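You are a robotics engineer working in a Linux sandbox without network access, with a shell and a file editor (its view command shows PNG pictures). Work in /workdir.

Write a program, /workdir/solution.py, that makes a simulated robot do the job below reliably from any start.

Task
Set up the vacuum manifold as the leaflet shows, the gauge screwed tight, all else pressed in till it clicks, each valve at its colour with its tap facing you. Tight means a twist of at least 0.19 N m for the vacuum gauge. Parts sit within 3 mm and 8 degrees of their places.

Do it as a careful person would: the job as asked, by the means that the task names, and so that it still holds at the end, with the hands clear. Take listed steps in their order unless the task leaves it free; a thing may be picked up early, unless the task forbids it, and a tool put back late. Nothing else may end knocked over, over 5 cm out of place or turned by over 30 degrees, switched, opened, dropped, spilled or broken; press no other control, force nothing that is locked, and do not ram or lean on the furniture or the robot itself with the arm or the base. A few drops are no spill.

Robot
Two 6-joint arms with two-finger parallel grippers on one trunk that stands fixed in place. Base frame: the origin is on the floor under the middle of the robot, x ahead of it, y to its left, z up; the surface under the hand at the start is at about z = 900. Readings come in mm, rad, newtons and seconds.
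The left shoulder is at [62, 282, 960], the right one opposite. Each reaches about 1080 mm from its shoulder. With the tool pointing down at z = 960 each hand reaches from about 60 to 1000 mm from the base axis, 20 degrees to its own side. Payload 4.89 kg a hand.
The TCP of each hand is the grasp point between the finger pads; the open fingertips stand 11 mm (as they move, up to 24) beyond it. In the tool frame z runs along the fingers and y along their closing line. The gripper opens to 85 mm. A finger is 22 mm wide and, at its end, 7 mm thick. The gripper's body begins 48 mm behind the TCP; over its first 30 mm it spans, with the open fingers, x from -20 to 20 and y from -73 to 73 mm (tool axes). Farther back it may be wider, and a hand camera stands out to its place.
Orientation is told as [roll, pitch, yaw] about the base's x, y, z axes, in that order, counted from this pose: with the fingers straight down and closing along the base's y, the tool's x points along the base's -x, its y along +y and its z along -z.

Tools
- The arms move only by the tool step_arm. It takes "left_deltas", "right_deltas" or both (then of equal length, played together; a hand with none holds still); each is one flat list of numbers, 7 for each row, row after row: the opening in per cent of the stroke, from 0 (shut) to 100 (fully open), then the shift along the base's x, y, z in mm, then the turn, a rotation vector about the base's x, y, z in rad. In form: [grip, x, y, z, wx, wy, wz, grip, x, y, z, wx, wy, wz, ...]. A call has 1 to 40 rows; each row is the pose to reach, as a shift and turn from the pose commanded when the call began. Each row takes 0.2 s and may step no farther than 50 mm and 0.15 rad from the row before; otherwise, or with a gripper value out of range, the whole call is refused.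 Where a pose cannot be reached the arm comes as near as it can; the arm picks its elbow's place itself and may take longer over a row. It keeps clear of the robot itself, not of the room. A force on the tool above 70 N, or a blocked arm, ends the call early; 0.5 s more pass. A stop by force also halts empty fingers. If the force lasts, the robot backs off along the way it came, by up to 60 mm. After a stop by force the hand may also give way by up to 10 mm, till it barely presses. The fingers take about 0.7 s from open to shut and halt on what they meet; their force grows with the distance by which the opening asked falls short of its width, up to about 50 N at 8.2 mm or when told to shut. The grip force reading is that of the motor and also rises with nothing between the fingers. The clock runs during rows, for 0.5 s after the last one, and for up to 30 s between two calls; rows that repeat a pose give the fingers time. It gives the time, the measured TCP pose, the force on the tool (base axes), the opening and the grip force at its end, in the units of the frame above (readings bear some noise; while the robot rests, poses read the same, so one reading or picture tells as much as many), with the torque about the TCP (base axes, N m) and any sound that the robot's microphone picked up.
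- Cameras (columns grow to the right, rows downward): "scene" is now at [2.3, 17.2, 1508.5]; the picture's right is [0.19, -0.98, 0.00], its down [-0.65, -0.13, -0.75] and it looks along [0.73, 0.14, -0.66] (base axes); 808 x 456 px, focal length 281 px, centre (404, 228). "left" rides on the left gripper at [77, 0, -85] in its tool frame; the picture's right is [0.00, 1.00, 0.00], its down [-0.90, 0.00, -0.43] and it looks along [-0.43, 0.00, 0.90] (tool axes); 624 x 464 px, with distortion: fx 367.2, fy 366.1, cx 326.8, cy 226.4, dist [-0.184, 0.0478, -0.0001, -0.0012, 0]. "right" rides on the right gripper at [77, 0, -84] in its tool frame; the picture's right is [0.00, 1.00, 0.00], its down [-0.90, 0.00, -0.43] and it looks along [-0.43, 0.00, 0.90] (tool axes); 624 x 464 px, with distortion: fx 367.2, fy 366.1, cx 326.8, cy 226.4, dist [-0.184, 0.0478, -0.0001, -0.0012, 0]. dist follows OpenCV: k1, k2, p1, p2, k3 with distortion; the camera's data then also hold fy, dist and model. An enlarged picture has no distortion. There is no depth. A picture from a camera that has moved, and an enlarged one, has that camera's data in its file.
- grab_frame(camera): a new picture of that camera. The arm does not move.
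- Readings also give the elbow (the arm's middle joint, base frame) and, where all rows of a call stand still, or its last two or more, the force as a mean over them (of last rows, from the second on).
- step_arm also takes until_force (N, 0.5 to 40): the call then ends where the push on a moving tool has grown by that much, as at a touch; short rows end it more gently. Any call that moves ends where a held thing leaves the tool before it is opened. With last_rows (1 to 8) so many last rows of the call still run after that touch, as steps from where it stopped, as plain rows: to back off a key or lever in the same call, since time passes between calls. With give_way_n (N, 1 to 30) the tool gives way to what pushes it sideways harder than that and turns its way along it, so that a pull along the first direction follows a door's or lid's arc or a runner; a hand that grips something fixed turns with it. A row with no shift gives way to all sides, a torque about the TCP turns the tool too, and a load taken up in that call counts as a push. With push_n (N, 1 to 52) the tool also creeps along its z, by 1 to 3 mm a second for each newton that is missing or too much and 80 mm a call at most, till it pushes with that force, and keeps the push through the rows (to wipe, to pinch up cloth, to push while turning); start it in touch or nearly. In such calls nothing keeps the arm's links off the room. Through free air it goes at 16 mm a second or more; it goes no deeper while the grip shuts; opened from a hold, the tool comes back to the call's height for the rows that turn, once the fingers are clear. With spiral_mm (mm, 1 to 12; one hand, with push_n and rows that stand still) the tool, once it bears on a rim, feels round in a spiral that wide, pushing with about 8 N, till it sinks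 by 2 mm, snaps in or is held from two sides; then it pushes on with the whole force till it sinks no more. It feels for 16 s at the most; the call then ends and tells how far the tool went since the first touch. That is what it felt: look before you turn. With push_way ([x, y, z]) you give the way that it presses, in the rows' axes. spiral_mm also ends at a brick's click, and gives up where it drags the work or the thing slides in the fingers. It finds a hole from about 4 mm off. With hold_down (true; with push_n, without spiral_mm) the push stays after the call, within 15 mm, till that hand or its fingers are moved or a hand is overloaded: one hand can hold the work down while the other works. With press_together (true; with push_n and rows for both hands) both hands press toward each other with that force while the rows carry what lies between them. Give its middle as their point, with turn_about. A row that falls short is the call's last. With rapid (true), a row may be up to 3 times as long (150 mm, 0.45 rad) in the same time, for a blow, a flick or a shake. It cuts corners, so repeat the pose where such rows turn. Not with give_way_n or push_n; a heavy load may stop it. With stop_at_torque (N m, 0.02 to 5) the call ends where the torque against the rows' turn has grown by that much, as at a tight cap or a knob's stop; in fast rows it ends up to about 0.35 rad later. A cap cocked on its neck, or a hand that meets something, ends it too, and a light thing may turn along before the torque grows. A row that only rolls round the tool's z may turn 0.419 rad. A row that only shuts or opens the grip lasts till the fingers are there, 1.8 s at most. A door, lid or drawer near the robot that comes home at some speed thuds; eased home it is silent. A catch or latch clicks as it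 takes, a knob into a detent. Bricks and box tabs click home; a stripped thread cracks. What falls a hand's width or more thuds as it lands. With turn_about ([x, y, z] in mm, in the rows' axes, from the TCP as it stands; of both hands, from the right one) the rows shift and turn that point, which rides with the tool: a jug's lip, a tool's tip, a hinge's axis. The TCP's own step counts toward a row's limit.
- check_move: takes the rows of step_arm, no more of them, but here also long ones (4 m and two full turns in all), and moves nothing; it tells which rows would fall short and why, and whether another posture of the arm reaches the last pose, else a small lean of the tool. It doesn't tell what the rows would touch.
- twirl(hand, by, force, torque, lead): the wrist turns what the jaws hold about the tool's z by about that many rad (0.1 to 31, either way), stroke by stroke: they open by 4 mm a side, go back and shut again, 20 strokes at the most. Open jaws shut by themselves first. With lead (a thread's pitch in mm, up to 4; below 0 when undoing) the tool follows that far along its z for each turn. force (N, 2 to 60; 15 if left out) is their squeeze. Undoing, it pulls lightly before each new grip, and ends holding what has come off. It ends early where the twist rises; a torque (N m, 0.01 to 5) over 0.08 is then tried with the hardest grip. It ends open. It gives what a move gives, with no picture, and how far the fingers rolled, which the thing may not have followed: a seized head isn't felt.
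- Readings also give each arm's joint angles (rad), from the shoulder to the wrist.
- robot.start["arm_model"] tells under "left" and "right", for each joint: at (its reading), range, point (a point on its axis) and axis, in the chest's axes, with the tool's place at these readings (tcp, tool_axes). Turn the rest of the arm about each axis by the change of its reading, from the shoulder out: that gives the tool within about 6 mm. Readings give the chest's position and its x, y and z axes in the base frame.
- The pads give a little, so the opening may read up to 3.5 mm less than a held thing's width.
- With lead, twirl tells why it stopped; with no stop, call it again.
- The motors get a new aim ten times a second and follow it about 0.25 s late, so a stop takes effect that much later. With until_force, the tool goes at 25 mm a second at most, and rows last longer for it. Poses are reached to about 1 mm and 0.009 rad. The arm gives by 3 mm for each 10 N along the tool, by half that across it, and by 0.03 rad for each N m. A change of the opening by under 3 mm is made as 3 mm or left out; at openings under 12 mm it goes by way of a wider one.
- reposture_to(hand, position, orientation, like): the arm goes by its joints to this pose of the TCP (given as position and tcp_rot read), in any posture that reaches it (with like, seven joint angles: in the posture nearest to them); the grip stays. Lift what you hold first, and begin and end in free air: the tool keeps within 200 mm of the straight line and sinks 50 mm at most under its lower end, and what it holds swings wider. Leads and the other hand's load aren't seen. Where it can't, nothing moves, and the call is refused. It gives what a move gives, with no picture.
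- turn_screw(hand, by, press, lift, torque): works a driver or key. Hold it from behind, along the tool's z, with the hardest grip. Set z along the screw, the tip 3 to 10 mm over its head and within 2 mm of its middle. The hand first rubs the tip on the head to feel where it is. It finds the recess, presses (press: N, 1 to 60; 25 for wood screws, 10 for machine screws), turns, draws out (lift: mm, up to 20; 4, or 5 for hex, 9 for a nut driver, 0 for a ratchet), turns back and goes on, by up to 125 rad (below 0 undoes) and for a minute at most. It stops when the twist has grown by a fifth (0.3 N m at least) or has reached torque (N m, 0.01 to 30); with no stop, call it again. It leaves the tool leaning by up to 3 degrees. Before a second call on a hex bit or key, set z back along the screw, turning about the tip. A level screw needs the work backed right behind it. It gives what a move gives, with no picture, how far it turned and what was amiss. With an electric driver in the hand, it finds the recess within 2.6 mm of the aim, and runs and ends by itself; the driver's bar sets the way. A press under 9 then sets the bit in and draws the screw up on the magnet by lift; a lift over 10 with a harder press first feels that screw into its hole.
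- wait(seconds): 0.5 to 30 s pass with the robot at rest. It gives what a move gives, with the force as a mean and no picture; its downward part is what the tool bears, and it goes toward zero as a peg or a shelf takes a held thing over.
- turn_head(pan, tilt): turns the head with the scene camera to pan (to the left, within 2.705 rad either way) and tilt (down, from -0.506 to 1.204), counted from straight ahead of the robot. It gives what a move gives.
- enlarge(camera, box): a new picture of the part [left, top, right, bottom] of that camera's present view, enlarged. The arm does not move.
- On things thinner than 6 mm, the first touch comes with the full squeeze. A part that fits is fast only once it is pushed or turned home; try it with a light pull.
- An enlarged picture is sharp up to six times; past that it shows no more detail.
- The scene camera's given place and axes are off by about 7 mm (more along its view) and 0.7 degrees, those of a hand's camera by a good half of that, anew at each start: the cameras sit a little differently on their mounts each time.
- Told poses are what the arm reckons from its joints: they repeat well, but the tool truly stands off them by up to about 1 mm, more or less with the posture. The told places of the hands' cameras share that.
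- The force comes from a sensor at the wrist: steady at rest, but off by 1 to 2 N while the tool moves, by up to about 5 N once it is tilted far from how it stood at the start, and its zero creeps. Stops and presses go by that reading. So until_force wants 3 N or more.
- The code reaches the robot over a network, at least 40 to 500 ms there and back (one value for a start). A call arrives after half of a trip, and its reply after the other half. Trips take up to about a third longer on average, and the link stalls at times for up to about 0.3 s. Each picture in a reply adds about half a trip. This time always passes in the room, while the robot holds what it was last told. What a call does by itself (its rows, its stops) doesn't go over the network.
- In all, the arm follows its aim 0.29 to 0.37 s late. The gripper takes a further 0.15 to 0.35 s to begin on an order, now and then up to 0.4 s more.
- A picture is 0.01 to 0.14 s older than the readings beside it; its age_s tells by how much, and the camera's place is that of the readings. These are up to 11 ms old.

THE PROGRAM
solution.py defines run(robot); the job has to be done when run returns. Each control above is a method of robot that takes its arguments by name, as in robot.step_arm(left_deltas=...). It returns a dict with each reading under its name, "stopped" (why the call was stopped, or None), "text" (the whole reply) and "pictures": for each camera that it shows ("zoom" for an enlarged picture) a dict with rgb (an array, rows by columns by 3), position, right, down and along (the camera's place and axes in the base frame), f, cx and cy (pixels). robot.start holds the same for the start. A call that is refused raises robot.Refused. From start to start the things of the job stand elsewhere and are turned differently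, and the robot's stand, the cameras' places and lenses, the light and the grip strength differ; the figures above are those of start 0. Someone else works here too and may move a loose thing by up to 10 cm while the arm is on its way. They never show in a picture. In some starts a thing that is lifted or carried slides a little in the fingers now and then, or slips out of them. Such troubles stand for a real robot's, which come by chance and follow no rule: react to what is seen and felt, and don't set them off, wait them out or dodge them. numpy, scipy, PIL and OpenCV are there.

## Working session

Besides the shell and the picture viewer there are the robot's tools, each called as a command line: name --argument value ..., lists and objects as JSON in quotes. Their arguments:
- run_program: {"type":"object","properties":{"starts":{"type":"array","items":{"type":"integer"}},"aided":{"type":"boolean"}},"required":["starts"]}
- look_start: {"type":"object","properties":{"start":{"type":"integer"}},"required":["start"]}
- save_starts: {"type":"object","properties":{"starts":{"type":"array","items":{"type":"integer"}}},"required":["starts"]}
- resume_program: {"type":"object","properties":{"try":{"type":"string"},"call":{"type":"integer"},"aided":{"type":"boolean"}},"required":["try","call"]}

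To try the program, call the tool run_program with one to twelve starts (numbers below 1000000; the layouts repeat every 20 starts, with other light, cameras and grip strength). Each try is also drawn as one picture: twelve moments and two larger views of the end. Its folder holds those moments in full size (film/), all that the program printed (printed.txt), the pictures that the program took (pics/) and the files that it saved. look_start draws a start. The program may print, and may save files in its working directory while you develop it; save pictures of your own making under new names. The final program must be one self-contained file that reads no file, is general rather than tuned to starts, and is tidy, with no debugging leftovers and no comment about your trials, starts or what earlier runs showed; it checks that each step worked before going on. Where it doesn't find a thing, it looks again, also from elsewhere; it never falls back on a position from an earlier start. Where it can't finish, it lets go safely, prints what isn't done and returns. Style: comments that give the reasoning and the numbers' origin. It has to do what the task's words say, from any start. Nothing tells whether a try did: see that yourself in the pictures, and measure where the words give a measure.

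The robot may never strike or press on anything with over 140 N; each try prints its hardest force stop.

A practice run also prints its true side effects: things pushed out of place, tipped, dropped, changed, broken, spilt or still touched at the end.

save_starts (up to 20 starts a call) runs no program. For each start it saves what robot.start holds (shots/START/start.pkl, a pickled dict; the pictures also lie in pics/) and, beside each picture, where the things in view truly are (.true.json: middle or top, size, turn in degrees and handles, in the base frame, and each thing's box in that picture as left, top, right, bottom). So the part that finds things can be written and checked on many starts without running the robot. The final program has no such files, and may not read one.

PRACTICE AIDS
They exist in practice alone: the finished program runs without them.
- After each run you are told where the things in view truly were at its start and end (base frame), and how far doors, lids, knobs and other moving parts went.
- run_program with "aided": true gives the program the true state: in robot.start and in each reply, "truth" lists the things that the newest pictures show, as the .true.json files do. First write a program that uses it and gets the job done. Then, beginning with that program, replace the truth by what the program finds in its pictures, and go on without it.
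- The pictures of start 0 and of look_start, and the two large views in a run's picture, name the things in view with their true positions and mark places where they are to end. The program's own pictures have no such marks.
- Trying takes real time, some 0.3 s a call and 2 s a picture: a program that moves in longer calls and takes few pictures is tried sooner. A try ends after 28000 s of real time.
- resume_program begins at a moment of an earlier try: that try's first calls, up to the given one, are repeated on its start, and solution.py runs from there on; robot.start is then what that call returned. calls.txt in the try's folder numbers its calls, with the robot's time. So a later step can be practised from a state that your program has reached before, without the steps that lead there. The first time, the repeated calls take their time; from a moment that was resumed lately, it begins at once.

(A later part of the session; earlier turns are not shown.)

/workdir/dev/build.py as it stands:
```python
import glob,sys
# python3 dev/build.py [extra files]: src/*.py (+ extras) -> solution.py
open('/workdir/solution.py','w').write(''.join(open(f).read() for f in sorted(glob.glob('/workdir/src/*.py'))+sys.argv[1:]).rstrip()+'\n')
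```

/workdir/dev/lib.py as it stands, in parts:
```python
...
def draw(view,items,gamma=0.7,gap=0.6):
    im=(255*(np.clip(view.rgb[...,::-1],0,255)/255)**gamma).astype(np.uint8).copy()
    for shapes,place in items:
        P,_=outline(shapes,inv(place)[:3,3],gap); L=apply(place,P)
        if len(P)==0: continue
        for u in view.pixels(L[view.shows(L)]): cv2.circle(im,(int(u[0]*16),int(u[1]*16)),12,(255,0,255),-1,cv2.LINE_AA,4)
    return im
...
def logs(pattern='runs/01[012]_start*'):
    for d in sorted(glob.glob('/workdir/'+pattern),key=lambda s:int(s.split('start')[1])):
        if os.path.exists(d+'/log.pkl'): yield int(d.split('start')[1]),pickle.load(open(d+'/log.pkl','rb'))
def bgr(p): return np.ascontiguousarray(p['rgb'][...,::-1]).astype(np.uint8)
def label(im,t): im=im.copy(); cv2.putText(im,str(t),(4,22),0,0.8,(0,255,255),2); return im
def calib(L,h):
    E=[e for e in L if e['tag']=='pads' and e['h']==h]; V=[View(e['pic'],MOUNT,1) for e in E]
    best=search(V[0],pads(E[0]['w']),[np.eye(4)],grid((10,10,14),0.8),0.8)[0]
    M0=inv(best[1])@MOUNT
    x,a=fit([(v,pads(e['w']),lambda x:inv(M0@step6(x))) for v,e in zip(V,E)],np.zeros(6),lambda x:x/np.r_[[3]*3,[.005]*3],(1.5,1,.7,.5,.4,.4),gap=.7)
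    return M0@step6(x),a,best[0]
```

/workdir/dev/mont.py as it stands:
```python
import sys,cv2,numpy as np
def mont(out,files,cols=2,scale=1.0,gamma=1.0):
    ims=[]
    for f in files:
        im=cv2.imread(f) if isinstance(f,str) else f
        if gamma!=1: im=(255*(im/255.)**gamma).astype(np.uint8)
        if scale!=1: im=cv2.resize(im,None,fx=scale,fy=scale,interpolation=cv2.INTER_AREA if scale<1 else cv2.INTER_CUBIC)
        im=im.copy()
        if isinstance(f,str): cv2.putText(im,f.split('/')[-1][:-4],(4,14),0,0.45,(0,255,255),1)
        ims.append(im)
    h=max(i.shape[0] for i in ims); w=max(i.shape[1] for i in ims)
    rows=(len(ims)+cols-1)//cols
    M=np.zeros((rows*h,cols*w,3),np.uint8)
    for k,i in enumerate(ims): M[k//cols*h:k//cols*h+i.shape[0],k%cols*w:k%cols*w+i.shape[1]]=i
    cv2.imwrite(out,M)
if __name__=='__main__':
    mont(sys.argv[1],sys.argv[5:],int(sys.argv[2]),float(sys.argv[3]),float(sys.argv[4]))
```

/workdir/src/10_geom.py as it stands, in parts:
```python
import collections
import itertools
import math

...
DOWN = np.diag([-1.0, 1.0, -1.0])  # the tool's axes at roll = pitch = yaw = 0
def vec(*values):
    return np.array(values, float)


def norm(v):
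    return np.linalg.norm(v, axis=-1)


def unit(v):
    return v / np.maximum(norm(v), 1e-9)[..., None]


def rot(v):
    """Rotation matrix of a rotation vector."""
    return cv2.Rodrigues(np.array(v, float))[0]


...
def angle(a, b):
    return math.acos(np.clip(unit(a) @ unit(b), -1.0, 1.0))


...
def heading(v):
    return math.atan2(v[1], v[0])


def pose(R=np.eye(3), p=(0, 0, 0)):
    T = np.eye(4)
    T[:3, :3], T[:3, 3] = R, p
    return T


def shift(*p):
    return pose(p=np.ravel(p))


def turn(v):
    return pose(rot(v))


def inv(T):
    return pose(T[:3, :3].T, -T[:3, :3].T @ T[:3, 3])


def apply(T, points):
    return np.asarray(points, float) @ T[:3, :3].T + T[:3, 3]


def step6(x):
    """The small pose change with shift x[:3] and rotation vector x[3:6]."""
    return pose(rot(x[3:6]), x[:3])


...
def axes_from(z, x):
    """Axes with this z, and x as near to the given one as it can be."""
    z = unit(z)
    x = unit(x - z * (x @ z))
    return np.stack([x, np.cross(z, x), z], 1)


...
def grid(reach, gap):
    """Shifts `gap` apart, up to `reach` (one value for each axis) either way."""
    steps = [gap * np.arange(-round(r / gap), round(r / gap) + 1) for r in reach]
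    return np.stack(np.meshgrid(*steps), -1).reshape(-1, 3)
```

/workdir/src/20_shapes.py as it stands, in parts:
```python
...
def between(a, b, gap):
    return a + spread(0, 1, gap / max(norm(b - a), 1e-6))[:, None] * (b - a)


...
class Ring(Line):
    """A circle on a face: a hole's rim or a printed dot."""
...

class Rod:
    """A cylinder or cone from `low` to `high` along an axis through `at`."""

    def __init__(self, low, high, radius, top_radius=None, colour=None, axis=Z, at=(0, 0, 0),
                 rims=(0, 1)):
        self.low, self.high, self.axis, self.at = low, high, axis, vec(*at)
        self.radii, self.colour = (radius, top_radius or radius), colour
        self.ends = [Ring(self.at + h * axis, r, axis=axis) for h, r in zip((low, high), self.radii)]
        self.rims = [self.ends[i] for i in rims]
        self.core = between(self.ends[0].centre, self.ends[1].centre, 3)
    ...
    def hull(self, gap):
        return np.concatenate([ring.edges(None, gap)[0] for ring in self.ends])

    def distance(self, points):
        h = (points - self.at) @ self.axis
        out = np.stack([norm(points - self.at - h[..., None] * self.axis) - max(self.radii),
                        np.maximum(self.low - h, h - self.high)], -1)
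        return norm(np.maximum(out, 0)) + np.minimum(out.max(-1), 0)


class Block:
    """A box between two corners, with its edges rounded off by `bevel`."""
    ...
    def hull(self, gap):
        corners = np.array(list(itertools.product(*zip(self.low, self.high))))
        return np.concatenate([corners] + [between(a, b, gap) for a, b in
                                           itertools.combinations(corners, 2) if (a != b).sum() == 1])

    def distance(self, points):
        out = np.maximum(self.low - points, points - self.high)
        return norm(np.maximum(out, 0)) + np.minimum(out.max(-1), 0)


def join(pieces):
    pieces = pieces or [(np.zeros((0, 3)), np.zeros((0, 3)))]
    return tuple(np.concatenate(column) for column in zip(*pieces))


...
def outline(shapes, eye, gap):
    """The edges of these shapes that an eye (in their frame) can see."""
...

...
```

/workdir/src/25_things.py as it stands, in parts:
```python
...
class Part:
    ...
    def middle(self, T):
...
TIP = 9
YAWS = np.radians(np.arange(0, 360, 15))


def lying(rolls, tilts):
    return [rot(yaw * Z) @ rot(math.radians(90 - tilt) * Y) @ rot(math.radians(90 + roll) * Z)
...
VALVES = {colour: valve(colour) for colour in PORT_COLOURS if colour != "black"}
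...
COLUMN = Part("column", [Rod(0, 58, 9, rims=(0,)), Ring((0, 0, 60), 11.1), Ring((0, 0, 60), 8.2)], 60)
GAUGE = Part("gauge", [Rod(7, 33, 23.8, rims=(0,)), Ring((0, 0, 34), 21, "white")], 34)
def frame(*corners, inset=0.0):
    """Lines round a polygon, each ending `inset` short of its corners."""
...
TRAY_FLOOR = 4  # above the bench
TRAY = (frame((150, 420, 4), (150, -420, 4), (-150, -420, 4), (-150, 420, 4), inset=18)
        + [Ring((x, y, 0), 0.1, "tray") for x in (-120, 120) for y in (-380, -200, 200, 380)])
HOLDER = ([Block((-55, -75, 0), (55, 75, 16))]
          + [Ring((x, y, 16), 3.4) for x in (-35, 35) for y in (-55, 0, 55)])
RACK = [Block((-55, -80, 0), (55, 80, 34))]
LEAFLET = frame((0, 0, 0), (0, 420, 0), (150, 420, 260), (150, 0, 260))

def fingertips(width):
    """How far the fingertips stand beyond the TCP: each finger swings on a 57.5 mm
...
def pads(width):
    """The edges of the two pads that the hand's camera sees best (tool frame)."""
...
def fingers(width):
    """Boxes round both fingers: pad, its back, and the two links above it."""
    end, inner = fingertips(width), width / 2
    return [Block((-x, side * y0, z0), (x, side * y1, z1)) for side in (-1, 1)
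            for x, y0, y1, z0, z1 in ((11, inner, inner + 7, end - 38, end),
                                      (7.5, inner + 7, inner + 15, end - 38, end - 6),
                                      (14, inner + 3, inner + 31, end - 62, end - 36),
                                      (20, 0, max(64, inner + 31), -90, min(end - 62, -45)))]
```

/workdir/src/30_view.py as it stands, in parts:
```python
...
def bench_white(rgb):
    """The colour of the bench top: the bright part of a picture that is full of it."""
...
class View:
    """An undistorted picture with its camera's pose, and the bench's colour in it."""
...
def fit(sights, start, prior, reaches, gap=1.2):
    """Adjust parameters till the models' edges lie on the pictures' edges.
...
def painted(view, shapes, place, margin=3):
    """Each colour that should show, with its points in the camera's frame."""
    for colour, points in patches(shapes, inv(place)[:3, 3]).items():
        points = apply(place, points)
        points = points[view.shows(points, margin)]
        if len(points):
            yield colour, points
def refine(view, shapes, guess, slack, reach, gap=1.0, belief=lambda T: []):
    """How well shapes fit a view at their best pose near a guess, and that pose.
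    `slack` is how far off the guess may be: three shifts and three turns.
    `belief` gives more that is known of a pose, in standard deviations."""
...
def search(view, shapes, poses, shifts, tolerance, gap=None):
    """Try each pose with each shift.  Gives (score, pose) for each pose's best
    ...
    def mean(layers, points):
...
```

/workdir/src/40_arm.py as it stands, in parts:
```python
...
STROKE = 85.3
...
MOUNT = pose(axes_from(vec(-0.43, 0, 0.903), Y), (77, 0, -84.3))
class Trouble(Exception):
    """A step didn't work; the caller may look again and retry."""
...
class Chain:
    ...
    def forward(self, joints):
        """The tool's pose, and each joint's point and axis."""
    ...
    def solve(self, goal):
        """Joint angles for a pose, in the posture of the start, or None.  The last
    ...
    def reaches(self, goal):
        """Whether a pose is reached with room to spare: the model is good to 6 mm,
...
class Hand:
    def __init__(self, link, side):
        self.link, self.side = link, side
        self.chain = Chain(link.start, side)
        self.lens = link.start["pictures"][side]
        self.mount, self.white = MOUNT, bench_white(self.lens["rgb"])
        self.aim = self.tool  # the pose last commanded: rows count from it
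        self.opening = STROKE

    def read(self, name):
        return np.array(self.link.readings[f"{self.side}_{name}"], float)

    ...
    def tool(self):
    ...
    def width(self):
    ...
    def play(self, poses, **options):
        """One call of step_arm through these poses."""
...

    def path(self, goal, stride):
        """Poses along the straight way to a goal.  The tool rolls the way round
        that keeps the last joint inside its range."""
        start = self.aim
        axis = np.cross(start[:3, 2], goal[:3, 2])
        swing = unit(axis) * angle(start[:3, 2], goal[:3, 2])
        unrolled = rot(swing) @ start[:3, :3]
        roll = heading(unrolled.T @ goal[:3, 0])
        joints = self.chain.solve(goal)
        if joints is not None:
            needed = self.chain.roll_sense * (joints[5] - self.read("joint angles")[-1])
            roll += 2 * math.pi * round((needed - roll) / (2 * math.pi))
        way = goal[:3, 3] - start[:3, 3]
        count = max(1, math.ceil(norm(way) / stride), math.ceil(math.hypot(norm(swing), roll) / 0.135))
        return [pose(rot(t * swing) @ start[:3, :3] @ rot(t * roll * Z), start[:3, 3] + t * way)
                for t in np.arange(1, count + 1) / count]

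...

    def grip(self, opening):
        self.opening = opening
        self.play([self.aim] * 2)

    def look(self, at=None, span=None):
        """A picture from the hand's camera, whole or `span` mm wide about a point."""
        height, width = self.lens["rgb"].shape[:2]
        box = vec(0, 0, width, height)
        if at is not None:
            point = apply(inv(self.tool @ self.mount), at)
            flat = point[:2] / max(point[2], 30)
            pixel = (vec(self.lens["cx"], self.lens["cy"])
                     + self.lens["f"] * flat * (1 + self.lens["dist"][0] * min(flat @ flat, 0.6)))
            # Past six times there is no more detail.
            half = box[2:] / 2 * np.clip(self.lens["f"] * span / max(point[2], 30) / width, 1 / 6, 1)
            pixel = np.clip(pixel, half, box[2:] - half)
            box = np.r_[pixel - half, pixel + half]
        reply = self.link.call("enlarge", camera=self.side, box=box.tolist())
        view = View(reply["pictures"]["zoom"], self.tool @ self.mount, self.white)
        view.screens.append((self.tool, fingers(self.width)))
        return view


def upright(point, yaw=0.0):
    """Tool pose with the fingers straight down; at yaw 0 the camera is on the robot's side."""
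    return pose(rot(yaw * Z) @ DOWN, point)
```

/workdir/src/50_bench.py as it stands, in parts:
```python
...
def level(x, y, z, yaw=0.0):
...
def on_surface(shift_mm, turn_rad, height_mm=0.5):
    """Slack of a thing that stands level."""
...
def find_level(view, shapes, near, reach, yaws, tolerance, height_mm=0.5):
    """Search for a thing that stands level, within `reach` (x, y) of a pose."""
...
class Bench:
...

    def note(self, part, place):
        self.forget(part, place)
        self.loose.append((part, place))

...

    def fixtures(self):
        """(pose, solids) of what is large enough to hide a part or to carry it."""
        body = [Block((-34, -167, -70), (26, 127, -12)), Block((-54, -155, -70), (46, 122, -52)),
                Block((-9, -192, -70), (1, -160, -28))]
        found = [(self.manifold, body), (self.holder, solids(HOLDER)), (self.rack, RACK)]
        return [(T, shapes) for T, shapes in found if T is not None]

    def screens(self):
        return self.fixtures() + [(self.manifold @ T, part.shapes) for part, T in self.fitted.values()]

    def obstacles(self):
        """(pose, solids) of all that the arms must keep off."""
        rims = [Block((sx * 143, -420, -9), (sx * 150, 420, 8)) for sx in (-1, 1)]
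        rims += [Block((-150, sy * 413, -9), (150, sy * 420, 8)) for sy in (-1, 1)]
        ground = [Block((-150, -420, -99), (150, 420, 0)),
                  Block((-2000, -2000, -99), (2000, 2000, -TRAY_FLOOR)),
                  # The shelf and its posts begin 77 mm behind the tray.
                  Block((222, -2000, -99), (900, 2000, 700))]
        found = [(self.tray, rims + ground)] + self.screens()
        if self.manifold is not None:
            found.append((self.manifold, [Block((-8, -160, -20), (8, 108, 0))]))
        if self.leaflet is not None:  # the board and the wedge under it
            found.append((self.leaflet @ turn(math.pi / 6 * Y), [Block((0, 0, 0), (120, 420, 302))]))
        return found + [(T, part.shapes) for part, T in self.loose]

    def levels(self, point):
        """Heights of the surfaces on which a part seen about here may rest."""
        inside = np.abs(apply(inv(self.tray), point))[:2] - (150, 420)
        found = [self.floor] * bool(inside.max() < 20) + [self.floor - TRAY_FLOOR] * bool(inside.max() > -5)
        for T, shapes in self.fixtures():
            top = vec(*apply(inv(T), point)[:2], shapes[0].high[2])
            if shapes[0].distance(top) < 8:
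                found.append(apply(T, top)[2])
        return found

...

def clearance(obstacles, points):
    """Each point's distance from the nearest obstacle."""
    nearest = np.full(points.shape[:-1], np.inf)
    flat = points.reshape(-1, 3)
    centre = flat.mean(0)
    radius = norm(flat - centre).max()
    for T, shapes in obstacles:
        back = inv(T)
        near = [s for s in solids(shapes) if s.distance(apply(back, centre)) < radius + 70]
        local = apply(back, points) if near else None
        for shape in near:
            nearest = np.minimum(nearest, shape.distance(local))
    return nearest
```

View /workdir/v/a.png

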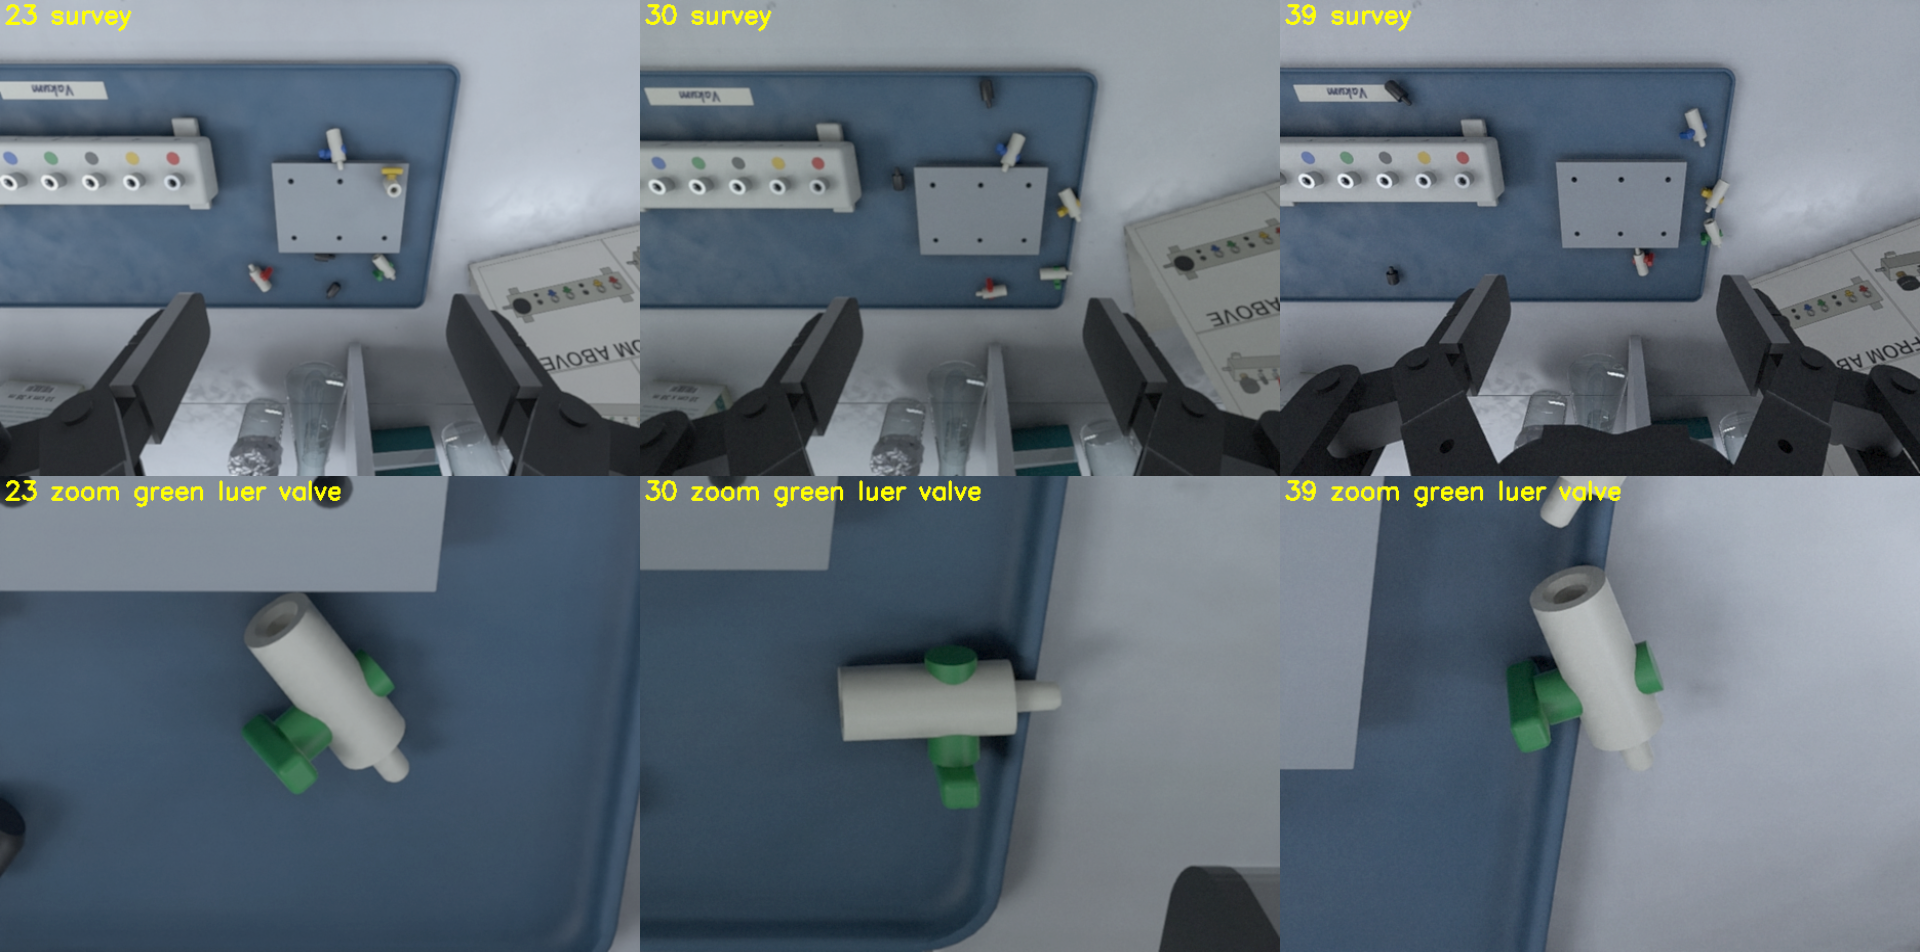

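```bash
cd /workdir && python3 - <<'E'
import re
def sub(f,a,b):
    s=open(f).read(); assert s.count(a)==1,(f,a,s.count(a)); open(f,'w').write(s.replace(a,b))
sub('src/20_shapes.py','''class Rod:
''','''class Patch(Line):
    """Points of a surface that has a colour and no edges."""

    def __init__(self, points, colour):
        self.core, self.colour = np.array(points, float), colour

    def edges(self, eye, gap):
        return join([])


class Rod:
''')
sub('src/25_things.py','''TRAY = (frame((150, 420, 4), (150, -420, 4), (-150, -420, 4), (-150, 420, 4), inset=18)
        + [Ring((x, y, 0), 0.1, "tray") for x in (-120, 120) for y in (-380, -200, 200, 380)])
''','''

def tray_border(out):
    x, y = 150 + out, 420 + out
    return frame((x, y, 4), (x, -y, 4), (-x, -y, 4), (-x, y, 4), inset=18)


# The colours on either side tell the rim's outer edge from its inner one.
TRAY = tray_border(0) + [Patch(outline(tray_border(out), None, 30)[0], colour)
                         for out, colour in ((-4, "tray"), (4, "white"))]
''')
sub('src/25_things.py','''                                      (20, 0, max(64, inner + 31), -90, min(end - 62, -45)))]




''','''                                      (20, 0, max(64, inner + 31), -90, min(end - 62, -45)))]


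WRIST = [Rod(-142, -70, 37.5), Block((40, -22, -125), (100, 22, -72))]  # body and camera


''')
sub('src/30_view.py','''            yield colour, points
def refine''','''            yield colour, points


def refine''')
s=open('src/40_arm.py').read()
a=s.index('    def path(self'); b=s.index('    def grip(self')
s=s[:a]+'''    def path(self, stops, stride):
        """Poses along straight ways through these stops.  The tool rolls the way
        round that keeps the last joint inside its range."""
        poses = []
        for start, goal in zip([self.aim, *stops], stops):
            swing = unit(np.cross(start[:3, 2], goal[:3, 2])) * angle(start[:3, 2], goal[:3, 2])
            roll = heading((rot(swing) @ start[:3, :3]).T @ goal[:3, 0])
            first, last = self.chain.solve(start), self.chain.solve(goal)
            if first is not None and last is not None:
                needed = self.chain.roll_sense * (last[5] - first[5])
                roll += 2 * math.pi * round((needed - roll) / (2 * math.pi))
            way = goal[:3, 3] - start[:3, 3]
            count = math.ceil(max(norm(way) / stride, math.hypot(norm(swing), roll) / 0.135) - 1e-6)
            poses += [pose(rot(t * swing) @ start[:3, :3] @ rot(t * roll * Z), start[:3, 3] + t * way)
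                      for t in (np.arange(count) + 1) / max(count, 1)]
        return poses

    def move(self, *stops, stride=40.0):
        """Go through free air; `stride` is mm per row of 0.2 s."""
        poses = self.path(stops, stride) + [stops[-1]] * 2
        for first in range(0, len(poses), 22):  # 22 rows stay under half a turn
            reply = self.play(poses[first:first + 22])
            if reply["stopped"]:
                raise Trouble(f"the {self.side} arm was stopped: {reply['stopped']}")
        if norm(self.tool[:3, 3] - stops[-1][:3, 3]) > 5:
            self.aim = self.tool
            raise Trouble(f"the {self.side} arm fell short of its goal")

    def feel(self, goal, force, stride=2.0):
        """Go slowly, and stop at a touch.  Tells whether there was one."""
        poses = self.path([goal], max(stride, norm(goal[:3, 3] - self.aim[:3, 3]) / 36))
        return bool(self.play(poses + [goal], until_force=force)["stopped"])

'''+s[b:]
s=s.replace('''        self.opening = STROKE

    def read''','''        self.opening = STROKE
        self.part = self.grasp = None  # what it holds, and that part's pose in the tool's frame

    def read''')
s=s.replace('''        view.screens.append((self.tool, fingers(self.width)))
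        return view
''','''        view.screens.append((self.tool, fingers(self.width)))
        return view

    def calibrate(self):
        """Find how the camera really sits from the pads, whose place is known.  A wide
        and a narrow opening together fix its distance as well as its direction."""
        sights = []
        for opening in (60, 14):
            self.grip(opening)
            view = self.look(apply(self.tool, (0, 0, 5)), opening + 60)
            view.camera, view.screens = MOUNT, []
            sights.append((view, pads(self.width)))
        _, offset = search(*sights[0], [np.eye(4)], grid((10, 10, 14), 0.8), 0.8)[0]
        rough = inv(offset) @ MOUNT
        x, scores = fit([(view, shapes, lambda x: inv(rough @ step6(x))) for view, shapes in sights],
                        np.zeros(6), lambda x: x / (3, 3, 3, 0.005, 0.005, 0.005),
                        (1.5, 1, 0.7, 0.5, 0.4, 0.4), gap=0.7)
        self.mount = rough @ step6(x)
        return min(scores)
''')
open('src/40_arm.py','w').write(s)
E
cat > src/60_plan.py <<'E'
# ---------------------------------------------------------------------------
# Planning: clear ways, places to look from, and grasps.
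# ---------------------------------------------------------------------------
def up(T, mm):
    return shift(0, 0, mm) @ T


def back(T, mm):
    """A tool pose drawn back along its fingers."""
    return T @ shift(0, 0, -mm)


def arm_room(hand, T, obstacles):
    """Room round the forearm and the wrist, which are at most 58 mm in radius."""
    joints = hand.chain.solve(T)
    if joints is None:
        return np.inf
    points = hand.chain.forward(joints)[1]
    spine = np.concatenate([between(a, b, 30) for a, b in zip(points[2:5], points[3:])] + [points[2:]])
    return clearance(obstacles, spine).min() - 58


def within_reach(hand, T):
    """T, drawn toward the arm's foot as far as the arm needs."""
    inward = unit((hand.chain.points[0] - T[:3, 3]) * (1, 1, 0))
    return next((shift(mm * inward) @ T for mm in range(0, 300, 20)
                 if hand.chain.reaches(shift(mm * inward) @ T)), T)


def travel(hand, goal, bench):
    """Go to a pose by a way that is clear of all that is known, and high enough to
    pass over loose things that aren't: the tallest stands 73 mm above the tray."""
    obstacles = bench.obstacles()
    points = hull(fingers(max(hand.width, hand.opening)) + WRIST, 12)
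    if hand.part:
        points = np.r_[points, apply(hand.grasp, hand.part.hull)]
    ways = [[goal]] if norm(goal[:3, 3] - hand.aim[:3, 3]) < 60 else []
    for height in bench.floor + vec(85, 130, 175, 220, 300):
        ways.append([within_reach(hand, up(T, max(0, height - apply(T, points)[:, 2].min())))
                     for T in (hand.aim, goal)] + [goal])
    for stops in ways:
        room = [min(clearance(obstacles, apply(T, points)).min(), arm_room(hand, T, obstacles))
                for T in [hand.aim] + hand.path(stops, 25) + [goal]]
        if min(room) > min(12, room[0] - 1, max(room[-1] - 1, 2)):
            return hand.move(*stops)
    raise Trouble(f"there is no clear way for the {hand.side} arm")


def vantage(hand, bench, point, distance, yaw=0.0, lean=0.0):
    """A tool pose whose camera looks at a point from this distance.  At yaw 0 it looks
    from the robot's side.  The tool leans, or turns, further where the arm needs it."""
    obstacles = bench.obstacles()
    points = hull(fingers(hand.opening) + WRIST, 12)
    outward = unit((point - hand.chain.points[0]) * (1, 1, 0))
    for extra, spin in itertools.product((0, 0.2, 0.4, 0.6), (0, -0.5, 0.5)):
        R = rot(extra * np.cross(outward, Z)) @ rot((yaw + spin) * Z) @ rot(-lean * Y) @ DOWN
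        T = pose(R, point - R @ apply(hand.mount, (0, 0, distance)))
        if (hand.chain.reaches(T) and arm_room(hand, T, obstacles) > 15
                and clearance(obstacles, apply(T, points)).min() > 15):
            return T
    raise Trouble(f"the {hand.side} hand has no place to look from")


# A planned grasp: its cost, the tool's pose, the part's width there, and the opening
# to come with: 3.5 mm to spare on each side, and not under 12 mm, as smaller openings
# go by way of a wider one.
class Grasp(collections.namedtuple("Grasp", "cost tool width")):
    @property
    def opening(self):
        return max(self.width + 7, 12.5)


LEANS = np.radians((0, -15, 15, -30, 30))


def grasps(place, holds):
    """All the ways to take a part by these holds.  Leaning the tool, and taking the
    part near a pad's edge, each add to the cost."""
    axis = place[:3, 2]
    for hold in holds:
        point, reach = apply(place, hold.point), fingertips(hold.width)
        if hold.line is not None:
            lines = [place[:3, :3] @ hold.line]
        elif abs(axis[2]) > 0.8:
            lines = [place[:3, :3] @ line for line in FLATS[:6]]
        else:
            lines = [rot(lean * axis) @ unit(np.cross(axis, Z)) for lean in LEANS]
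        for line, lean, side in itertools.product(lines, LEANS, (1, -1)):
            z = rot(lean * line) @ unit(line[2] * line - Z)
            R = axes_from(z, side * np.cross(line, z))
            if angle(z, -Z) < 0.7:
                for offset, depth in itertools.product(hold.offsets, hold.depths):
                    cost = hold.cost + 2 * angle(z, -Z) + 0.08 * abs(offset) + 0.3 * (hold.depths[0] - depth)
                    yield Grasp(cost, pose(R, point - R @ (offset, 0, reach - depth)), hold.width)


@functools.lru_cache(None)
def finger_points(width, opening):
    """Points on the hand at an opening, with the fingers as long as at this width."""
    longer = vec(0, 0, fingertips(width) - fingertips(opening))
    boxes = fingers(opening)
    return np.r_[hull(boxes[0::4], 3), hull(boxes[1::4], 4), hull(boxes[2::4] + boxes[3::4] + WRIST, 9)] + longer


def best_grasp(hand, bench, part, place, candidates):
    """The cheapest grasp that the arm reaches and that leaves room round the fingers."""
    ground, others = bench.ground(), bench.obstacles(without=(part, place), ground=False)
    body = apply(place, hull(part.shapes, 1.5))
    # A small cost on turning keeps the choice from flipping between looks.
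    ranked = sorted((g._replace(cost=g.cost + 0.1 * angle(g.tool[:3, 0], hand.aim[:3, 0]))
                     for g in candidates), key=lambda g: g.cost)
    best = None
    for grasp in ranked:
        if best and grasp.cost >= best.cost:
            break
        T, points = grasp.tool, finger_points(grasp.width, grasp.opening)
        if clearance(ground, apply(T, points)).min() < 0.7:
            continue
        room = clearance(others, apply(T, points)).min()
        cost = grasp.cost + 1.2 * max(0, 3.5 - room)
        if room < 0.3 or best and cost >= best.cost:
            continue
        # Nothing of the part but the place of the hold may meet the shutting fingers.
        if clearance([(T, fingers(grasp.width + 2.4))], body).min() < 0.3:
            continue
        way = np.concatenate([apply(back(T, mm), points) for mm in (8, 18, 35)])
        if (clearance(others, way).min() > min(room, 2) - 0.3 and hand.chain.reaches(T)
                and hand.chain.reaches(back(T, 55)) and arm_room(hand, T, others) > 10):
            best = grasp._replace(cost=cost)
    return best


E
python3 - <<'E'
def sub(f,a,b):
    s=open(f).read(); assert s.count(a)==1,(f,a,s.count(a)); open(f,'w').write(s.replace(a,b))
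import os; os.chdir('/workdir')
sub('src/10_geom.py','import itertools\n','import functools\nimport itertools\n')
sub('src/25_things.py','''YAWS = np.radians(np.arange(0, 360, 15))
''','''YAWS = np.radians(np.arange(0, 360, 15))
# The round bodies feel twelve-sided: pads that shut on them roll them to these lines.
FLATS = [rot(yaw * Z) @ X for yaw in YAWS[1::2]]
''')
s=open('src/50_bench.py').read()
a=s.index('    def note(self'); b=s.index('    def fixtures(self')
s=s[:a]+'''    def others(self, part, place):
        """The loose parts but this one.  A valve is the only one of its kind; other
        parts are told apart by their places."""
        return [(p, T) for p, T in self.loose if p is not part or (
            part not in VALVES.values() and norm(p.middle(T) - p.middle(place)) > 12)]

    def note(self, part, place):
        self.loose = self.others(part, place) + [(part, place)]

    def forget(self, part, place):
        self.loose = self.others(part, place)

'''+s[b:]
a=s.index('    def obstacles(self'); b=s.index('    def levels(self')
s=s[:a]+'''    def ground(self):
        return [(self.tray, [Block((-150, -420, -99), (150, 420, 0)),
                             Block((-2000, -2000, -99), (2000, 2000, -TRAY_FLOOR))])]

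    def board(self):
        """The leaflet with the wedge under it."""
        if self.leaflet is None:
            return []
        return [(self.leaflet @ turn(math.pi / 6 * Y), [Block((0, 0, 0), (120, 420, 302))])]

    def obstacles(self, without=None, ground=True):
        """(pose, solids) of all that the arms must keep off."""
        fixed = [Block((sx * 143, -420, -9), (sx * 150, 420, 8)) for sx in (-1, 1)]
        fixed += [Block((-150, sy * 413, -9), (150, sy * 420, 8)) for sy in (-1, 1)]
        fixed += [Block((222, -2000, -99), (900, 2000, 700))]  # the shelf and all under it
        found = [(self.tray, fixed)] + self.screens() + self.ground() * ground
        if self.manifold is not None:
            found.append((self.manifold, [Block((-8, -160, -20), (8, 108, 0))]))
        return found + [(T, p.shapes) for p, T in (self.others(*without) if without else self.loose)]

'''+s[b:]
s=s.replace('''        return self.fixtures() + [(self.manifold @ T, part.shapes) for part, T in self.fitted.values()]''','''        return (self.fixtures() + self.board()
                + [(self.manifold @ T, part.shapes) for part, T in self.fitted.values()])''')
open('src/50_bench.py','w').write(s)
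E
```

```text
Traceback (most recent call last):
  File "<stdin>", line 30, in <module>
  File "<stdin>", line 3, in sub
AssertionError: ('src/25_things.py', '                                      (20, 0, max(64, inner + 31), -90, min(end - 62, -45)))]\n\n\n\n\n', 0)
```

```bash
cd /workdir && python3 - <<'E'
def sub(f,a,b):
    s=open(f).read(); assert s.count(a)==1,(f,a,s.count(a)); open(f,'w').write(s.replace(a,b))
s=open('src/25_things.py').read().rstrip()+'''


WRIST = [Rod(-142, -70, 37.5), Block((40, -22, -125), (100, 22, -72))]  # body and camera
'''
open('src/25_things.py','w').write(s)
sub('src/30_view.py','''            yield colour, points
def refine''','''            yield colour, points


def refine''')
s=open('src/40_arm.py').read()
a=s.index('    def path(self'); b=s.index('    def grip(self')
s=s[:a]+'''    def path(self, stops, stride):
        """Poses along straight ways through these stops.  The tool rolls the way
        round that keeps the last joint inside its range."""
        poses = []
        for start, goal in zip([self.aim, *stops], stops):
            swing = unit(np.cross(start[:3, 2], goal[:3, 2])) * angle(start[:3, 2], goal[:3, 2])
            roll = heading((rot(swing) @ start[:3, :3]).T @ goal[:3, 0])
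            first, last = self.chain.solve(start), self.chain.solve(goal)
            if first is not None and last is not None:
                needed = self.chain.roll_sense * (last[5] - first[5])
                roll += 2 * math.pi * round((needed - roll) / (2 * math.pi))
            way = goal[:3, 3] - start[:3, 3]
            count = math.ceil(max(norm(way) / stride, math.hypot(norm(swing), roll) / 0.135) - 1e-6)
            poses += [pose(rot(t * swing) @ start[:3, :3] @ rot(t * roll * Z), start[:3, 3] + t * way)
                      for t in (np.arange(count) + 1) / max(count, 1)]
        return poses

    def move(self, *stops, stride=40.0):
        """Go through free air; `stride` is mm per row of 0.2 s."""
        poses = self.path(stops, stride) + [stops[-1]] * 2
        for first in range(0, len(poses), 22):  # 22 rows stay under half a turn
            reply = self.play(poses[first:first + 22])
            if reply["stopped"]:
                raise Trouble(f"the {self.side} arm was stopped: {reply['stopped']}")
        if norm(self.tool[:3, 3] - stops[-1][:3, 3]) > 5:
            self.aim = self.tool
            raise Trouble(f"the {self.side} arm fell short of its goal")

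    def feel(self, goal, force, stride=2.0):
        """Go slowly, and stop at a touch.  Tells whether there was one."""
        poses = self.path([goal], max(stride, norm(goal[:3, 3] - self.aim[:3, 3]) / 36))
        return bool(self.play(poses + [goal], until_force=force)["stopped"])

'''+s[b:]
s=s.replace('''        self.opening = STROKE

    def read''','''        self.opening = STROKE
        self.part = self.grasp = None  # what it holds, and that part's pose in the tool's frame

    def read''')
s=s.replace('''        view.screens.append((self.tool, fingers(self.width)))
        return view
''','''        view.screens.append((self.tool, fingers(self.width)))
        return view

    def calibrate(self):
        """Find how the camera really sits from the pads, whose place is known.  A wide
        and a narrow opening together fix its distance as well as its direction."""
        sights = []
        for opening in (60, 14):
            self.grip(opening)
            view = self.look(apply(self.tool, (0, 0, 5)), opening + 60)
            view.camera, view.screens = MOUNT, []
            sights.append((view, pads(self.width)))
        _, offset = search(*sights[0], [np.eye(4)], grid((10, 10, 14), 0.8), 0.8)[0]
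        rough = inv(offset) @ MOUNT
        x, scores = fit([(view, shapes, lambda x: inv(rough @ step6(x))) for view, shapes in sights],
                        np.zeros(6), lambda x: x / (3, 3, 3, 0.005, 0.005, 0.005),
                        (1.5, 1, 0.7, 0.5, 0.4, 0.4), gap=0.7)
        self.mount = rough @ step6(x)
        return min(scores)
''')
open('src/40_arm.py','w').write(s)
open('dev/build.py','w').write('''import glob,sys
# python3 dev/build.py [extra files]: src/*.py (+ extras) -> solution.py
parts=[open(f).read().strip('\\n') for f in sorted(glob.glob('/workdir/src/*.py'))+sys.argv[1:]]
open('/workdir/solution.py','w').write('\\n\\n\\n'.join(parts)+'\\n')
''')
E
cat > /tmp/t2.py <<'E'
exec(open('/workdir/dev/lib.py').read())
P=pickle.load(open('/tmp/parts.pkl','rb'))
print(type(P), list(P)[:3], {k:type(v) for k,v in P[list(P)[0]].items()})
ims=[]
for s,L in logs():
    if s in (20,35,38):
        for e in L:
            if e['tag'].startswith('rack'): ims.append(label(bgr(e['pic']),f"{s} {e['tag']}"))
ims=[cv2.resize(i,(640,476)) for i in ims]
im=np.vstack([np.hstack(ims[0::2]),np.hstack(ims[1::2])])
cv2.imwrite('v/a.png',(255*(im/255)**0.7).astype(np.uint8))
E
python3 /tmp/t2.py
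```

```text
<class 'dict'> [20, 21, 23] {'M': <class 'numpy.ndarray'>, 'white': <class 'numpy.ndarray'>, 'tray': <class 'numpy.ndarray'>, 'parts': <class 'list'>, 'b': <class 'tuple'>, 'W': <class 'numpy.ndarray'>}
```

View /workdir/v/a.png

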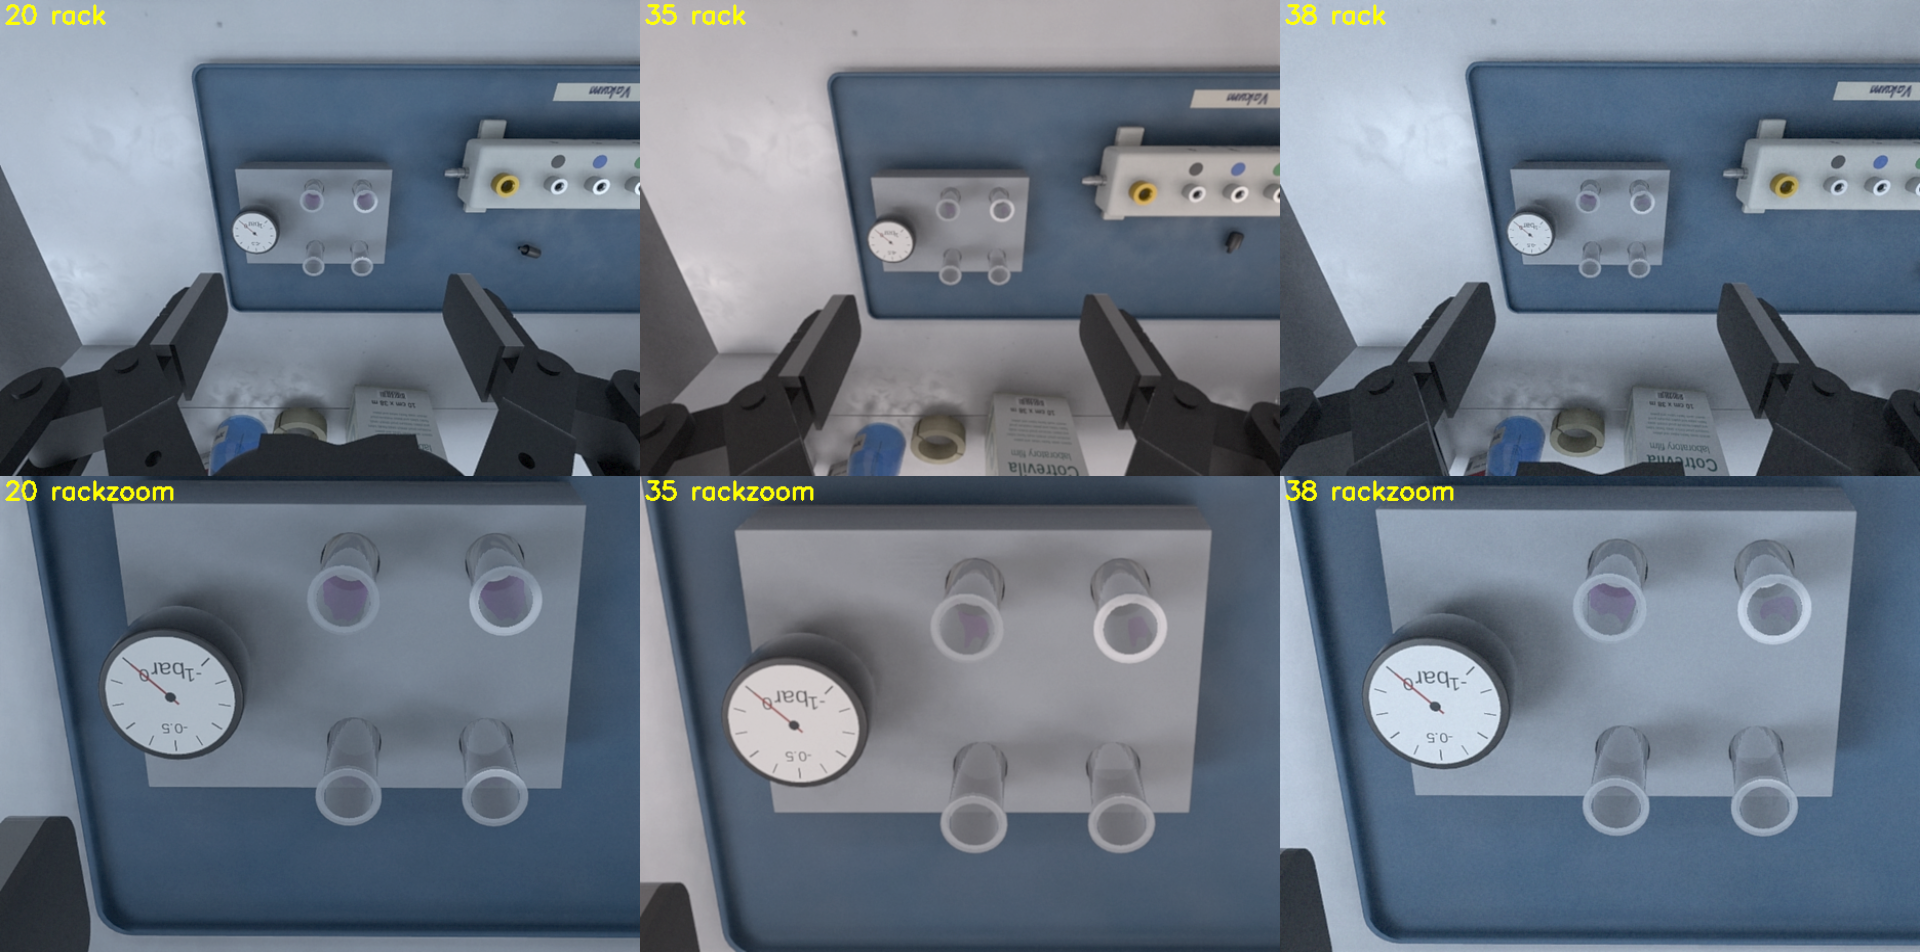

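```bash
cd /workdir && cat >> src/50_bench.py <<'E'
E
python3 - <<'E'
def sub(f,a,b):
    s=open(f).read(); assert s.count(a)==1,(f,a,s.count(a)); open(f,'w').write(s.replace(a,b))
sub('/workdir/src/50_bench.py','''def clearance(obstacles''','''def racked(view, part, rack):
    """(agreement, pose) of each part of this kind that stands in the rack, best first."""
    cells = [rack @ shift(cell + (0, 0, RACKED_AT[part])) for cell in grid((40, 80, 0), 20)]
    found = []
    for _, guess in search(view, part.shapes, cells, grid((10, 10, 0), 1.0), 1.0)[:12]:
        if all(norm(guess[:3, 3] - T[:3, 3]) > 20 for _, T in found):
            found.append(refine(view, part.shapes, guess, vec(2, 2, 0.5, 0.004, 0.004, 0.01), 1.5))
    return sorted(found, key=lambda result: -result[0])


def clearance(obstacles''')
sub('/workdir/src/25_things.py','''LEAFLET = frame''','''RACKED_AT = {COLUMN: 13, GAUGE: 34}  # heights of their shoulders in the rack
LEAFLET = frame''')
E
cat > /tmp/t3.py <<'E'
exec(open('/workdir/dev/lib.py').read())
C={}
for s,L in logs():
    M,a,_=calib(L,'right'); C[s]=M
    e=[e for e in L if e['tag']=='rack'][0]; z=[e for e in L if e['tag']=='rackzoom'][0]
    W=bench_white([e for e in L if e['tag']=='pads' and e['h']=='right'][0]['pic']['rgb']); W=bench_white(e['pic']['rgb'])
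    N={t['name']:np.array(t['centre']) for t in e['truth']}; c=N['vacuum gauge']+[0,358,0]
    v=View(e['pic'],e['T']@M,W); t0=time.time()
    sc,rack=find_level(v,RACK,level(c[0]+20,c[1]-270,904),(100,120),np.radians(np.arange(-12,13,4)),3)
    v=View(z['pic'],z['T']@M,W)
    sc2,rack=refine(v,RACK,rack,on_surface(3,.02,1),2,gap=2)
    v.screens=[(rack,RACK)]
    G=racked(v,GAUGE,rack); K=racked(v,COLUMN,rack)
    o=vec(c[0],c[1],0)
    print(s,f'{sc:.2f} {sc2:.2f}',rack[:3,3]-o,f'{heading(rack[:3,0]):.3f}','G',[round(g[0],2) for g in G[:2]],G[0][1][:3,3]-o,'K',[round(k[0],2) for k in K[:5]],np.array([k[1][:3,3]-o for k in K[:4]]).mean(0),f'{time.time()-t0:.1f}s')
    if s==20: im=draw(v,[(sh,inv(v.camera)@T) for sh,T in [(RACK,rack),(GAUGE.shapes,G[0][1])]+[(COLUMN.shapes,k[1]) for k in K[:4]]],gap=1.5); cv2.imwrite('v/a.png',cv2.resize(im,None,fx=1.8,fy=1.8))
E
python3 /tmp/t3.py
```

```text
20 0.77 0.81 [  -0.31 -299.68  902.92] -0.000 G [0.61, 0.17] [  -0.29 -357.79  937.96] K [0.64, 0.61, 0.58, 0.51, 0.24] [  -0.41 -274.82  916.31] 0.5s
21 0.77 0.82 [  -0.52 -298.59  902.27] 0.002 G [0.64, 0.16] [  -0.54 -356.79  937.53] K [0.69, 0.66, 0.64, 0.53, 0.26] [  -0.62 -273.74  915.63] 0.6s
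23 0.77 0.81 [   0.48 -300.47  904.07] -0.001 G [0.57, 0.16] [   0.47 -358.44  938.9 ] K [0.63, 0.62, 0.6, 0.53, 0.24] [   0.31 -275.38  917.49] 0.6s
24 0.73 0.79 [  -0.66 -299.4   903.73] 0.001 G [0.53, 0.15] [  -0.41 -357.54  938.37] K [0.6, 0.56, 0.55, 0.47, 0.2] [  -0.71 -274.48  917.1 ] 0.6s
25 0.78 0.83 [  -0.73 -299.46  902.25] 0.003 G [0.65, 0.17] [  -0.73 -357.48  937.49] K [0.65, 0.63, 0.59, 0.53, 0.22] [  -0.95 -274.35  915.7 ] 0.6s
26 0.76 0.80 [   0.25 -301.14  902.58] -0.006 G [0.63, 0.16] [  -0.35 -359.08  937.9 ] K [0.65, 0.64, 0.64, 0.54, 0.24] [   0.2  -275.99  916.01] 0.6s
27 0.75 0.80 [   1.49 -299.9   903.8 ] 0.000 G [0.6, 0.16] [   1.21 -357.96  938.96] K [0.64, 0.63, 0.61, 0.53, 0.21] [   1.26 -274.99  917.19] 0.6s
29 0.73 0.76 [  -1.28 -299.02  901.73] 0.003 G [0.51, 0.11] [  -0.64 -357.23  936.21] K [0.63, 0.58, 0.58, 0.54, 0.22] [  -1.26 -274.19  915.09] 0.6s
30 0.64 0.80 [   0.43 -300.02  903.39] -0.001 G [0.59, 0.16] [   0.26 -358.01  938.53] K [0.61, 0.6, 0.6, 0.5, 0.22] [   0.31 -274.95  916.77] 0.6s
31 0.71 0.78 [   0.53 -299.29  903.52] 0.005 G [0.53, 0.15] [   0.98 -357.37  938.18] K [0.63, 0.6, 0.59, 0.53, 0.22] [   0.37 -274.34  916.89] 0.6s
32 0.75 0.81 [   0.18 -300.18  902.53] 0.000 G [0.61, 0.17] [   0.01 -358.41  937.75] K [0.65, 0.65, 0.64, 0.54, 0.23] [   0.13 -275.51  915.86] 0.6s
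35 0.76 0.80 [   0.46 -301.52  903.18] -0.003 G [0.61, 0.14] [   0.21 -359.71  938.33] K [0.63, 0.62, 0.61, 0.52, 0.23] [   0.46 -276.78  916.55] 0.6s
36 0.67 0.81 [   0.17 -299.47  902.83] 0.001 G [0.65, 0.16] [   0.07 -357.61  937.99] K [0.66, 0.64, 0.64, 0.55, 0.24] [   0.01 -274.67  916.26] 0.6s
37 0.78 0.81 [   0.34 -300.65  902.77] 0.003 G [0.64, 0.16] [   0.35 -358.76  937.93] K [0.65, 0.64, 0.63, 0.53, 0.22] [   0.15 -275.77  916.15] 0.6s
38 0.76 0.81 [   0.53 -299.52  903.78] -0.000 G [0.61, 0.15] [   0.44 -357.69  938.81] K [0.67, 0.65, 0.62, 0.53, 0.25] [   0.45 -274.76  917.16] 0.6s
39 0.72 0.79 [  -0.76 -300.49  903.05] 0.001 G [0.58, 0.17] [  -0.62 -358.47  938.08] K [0.62, 0.61, 0.58, 0.52, 0.21] [  -0.85 -275.47  916.41] 0.6s
```

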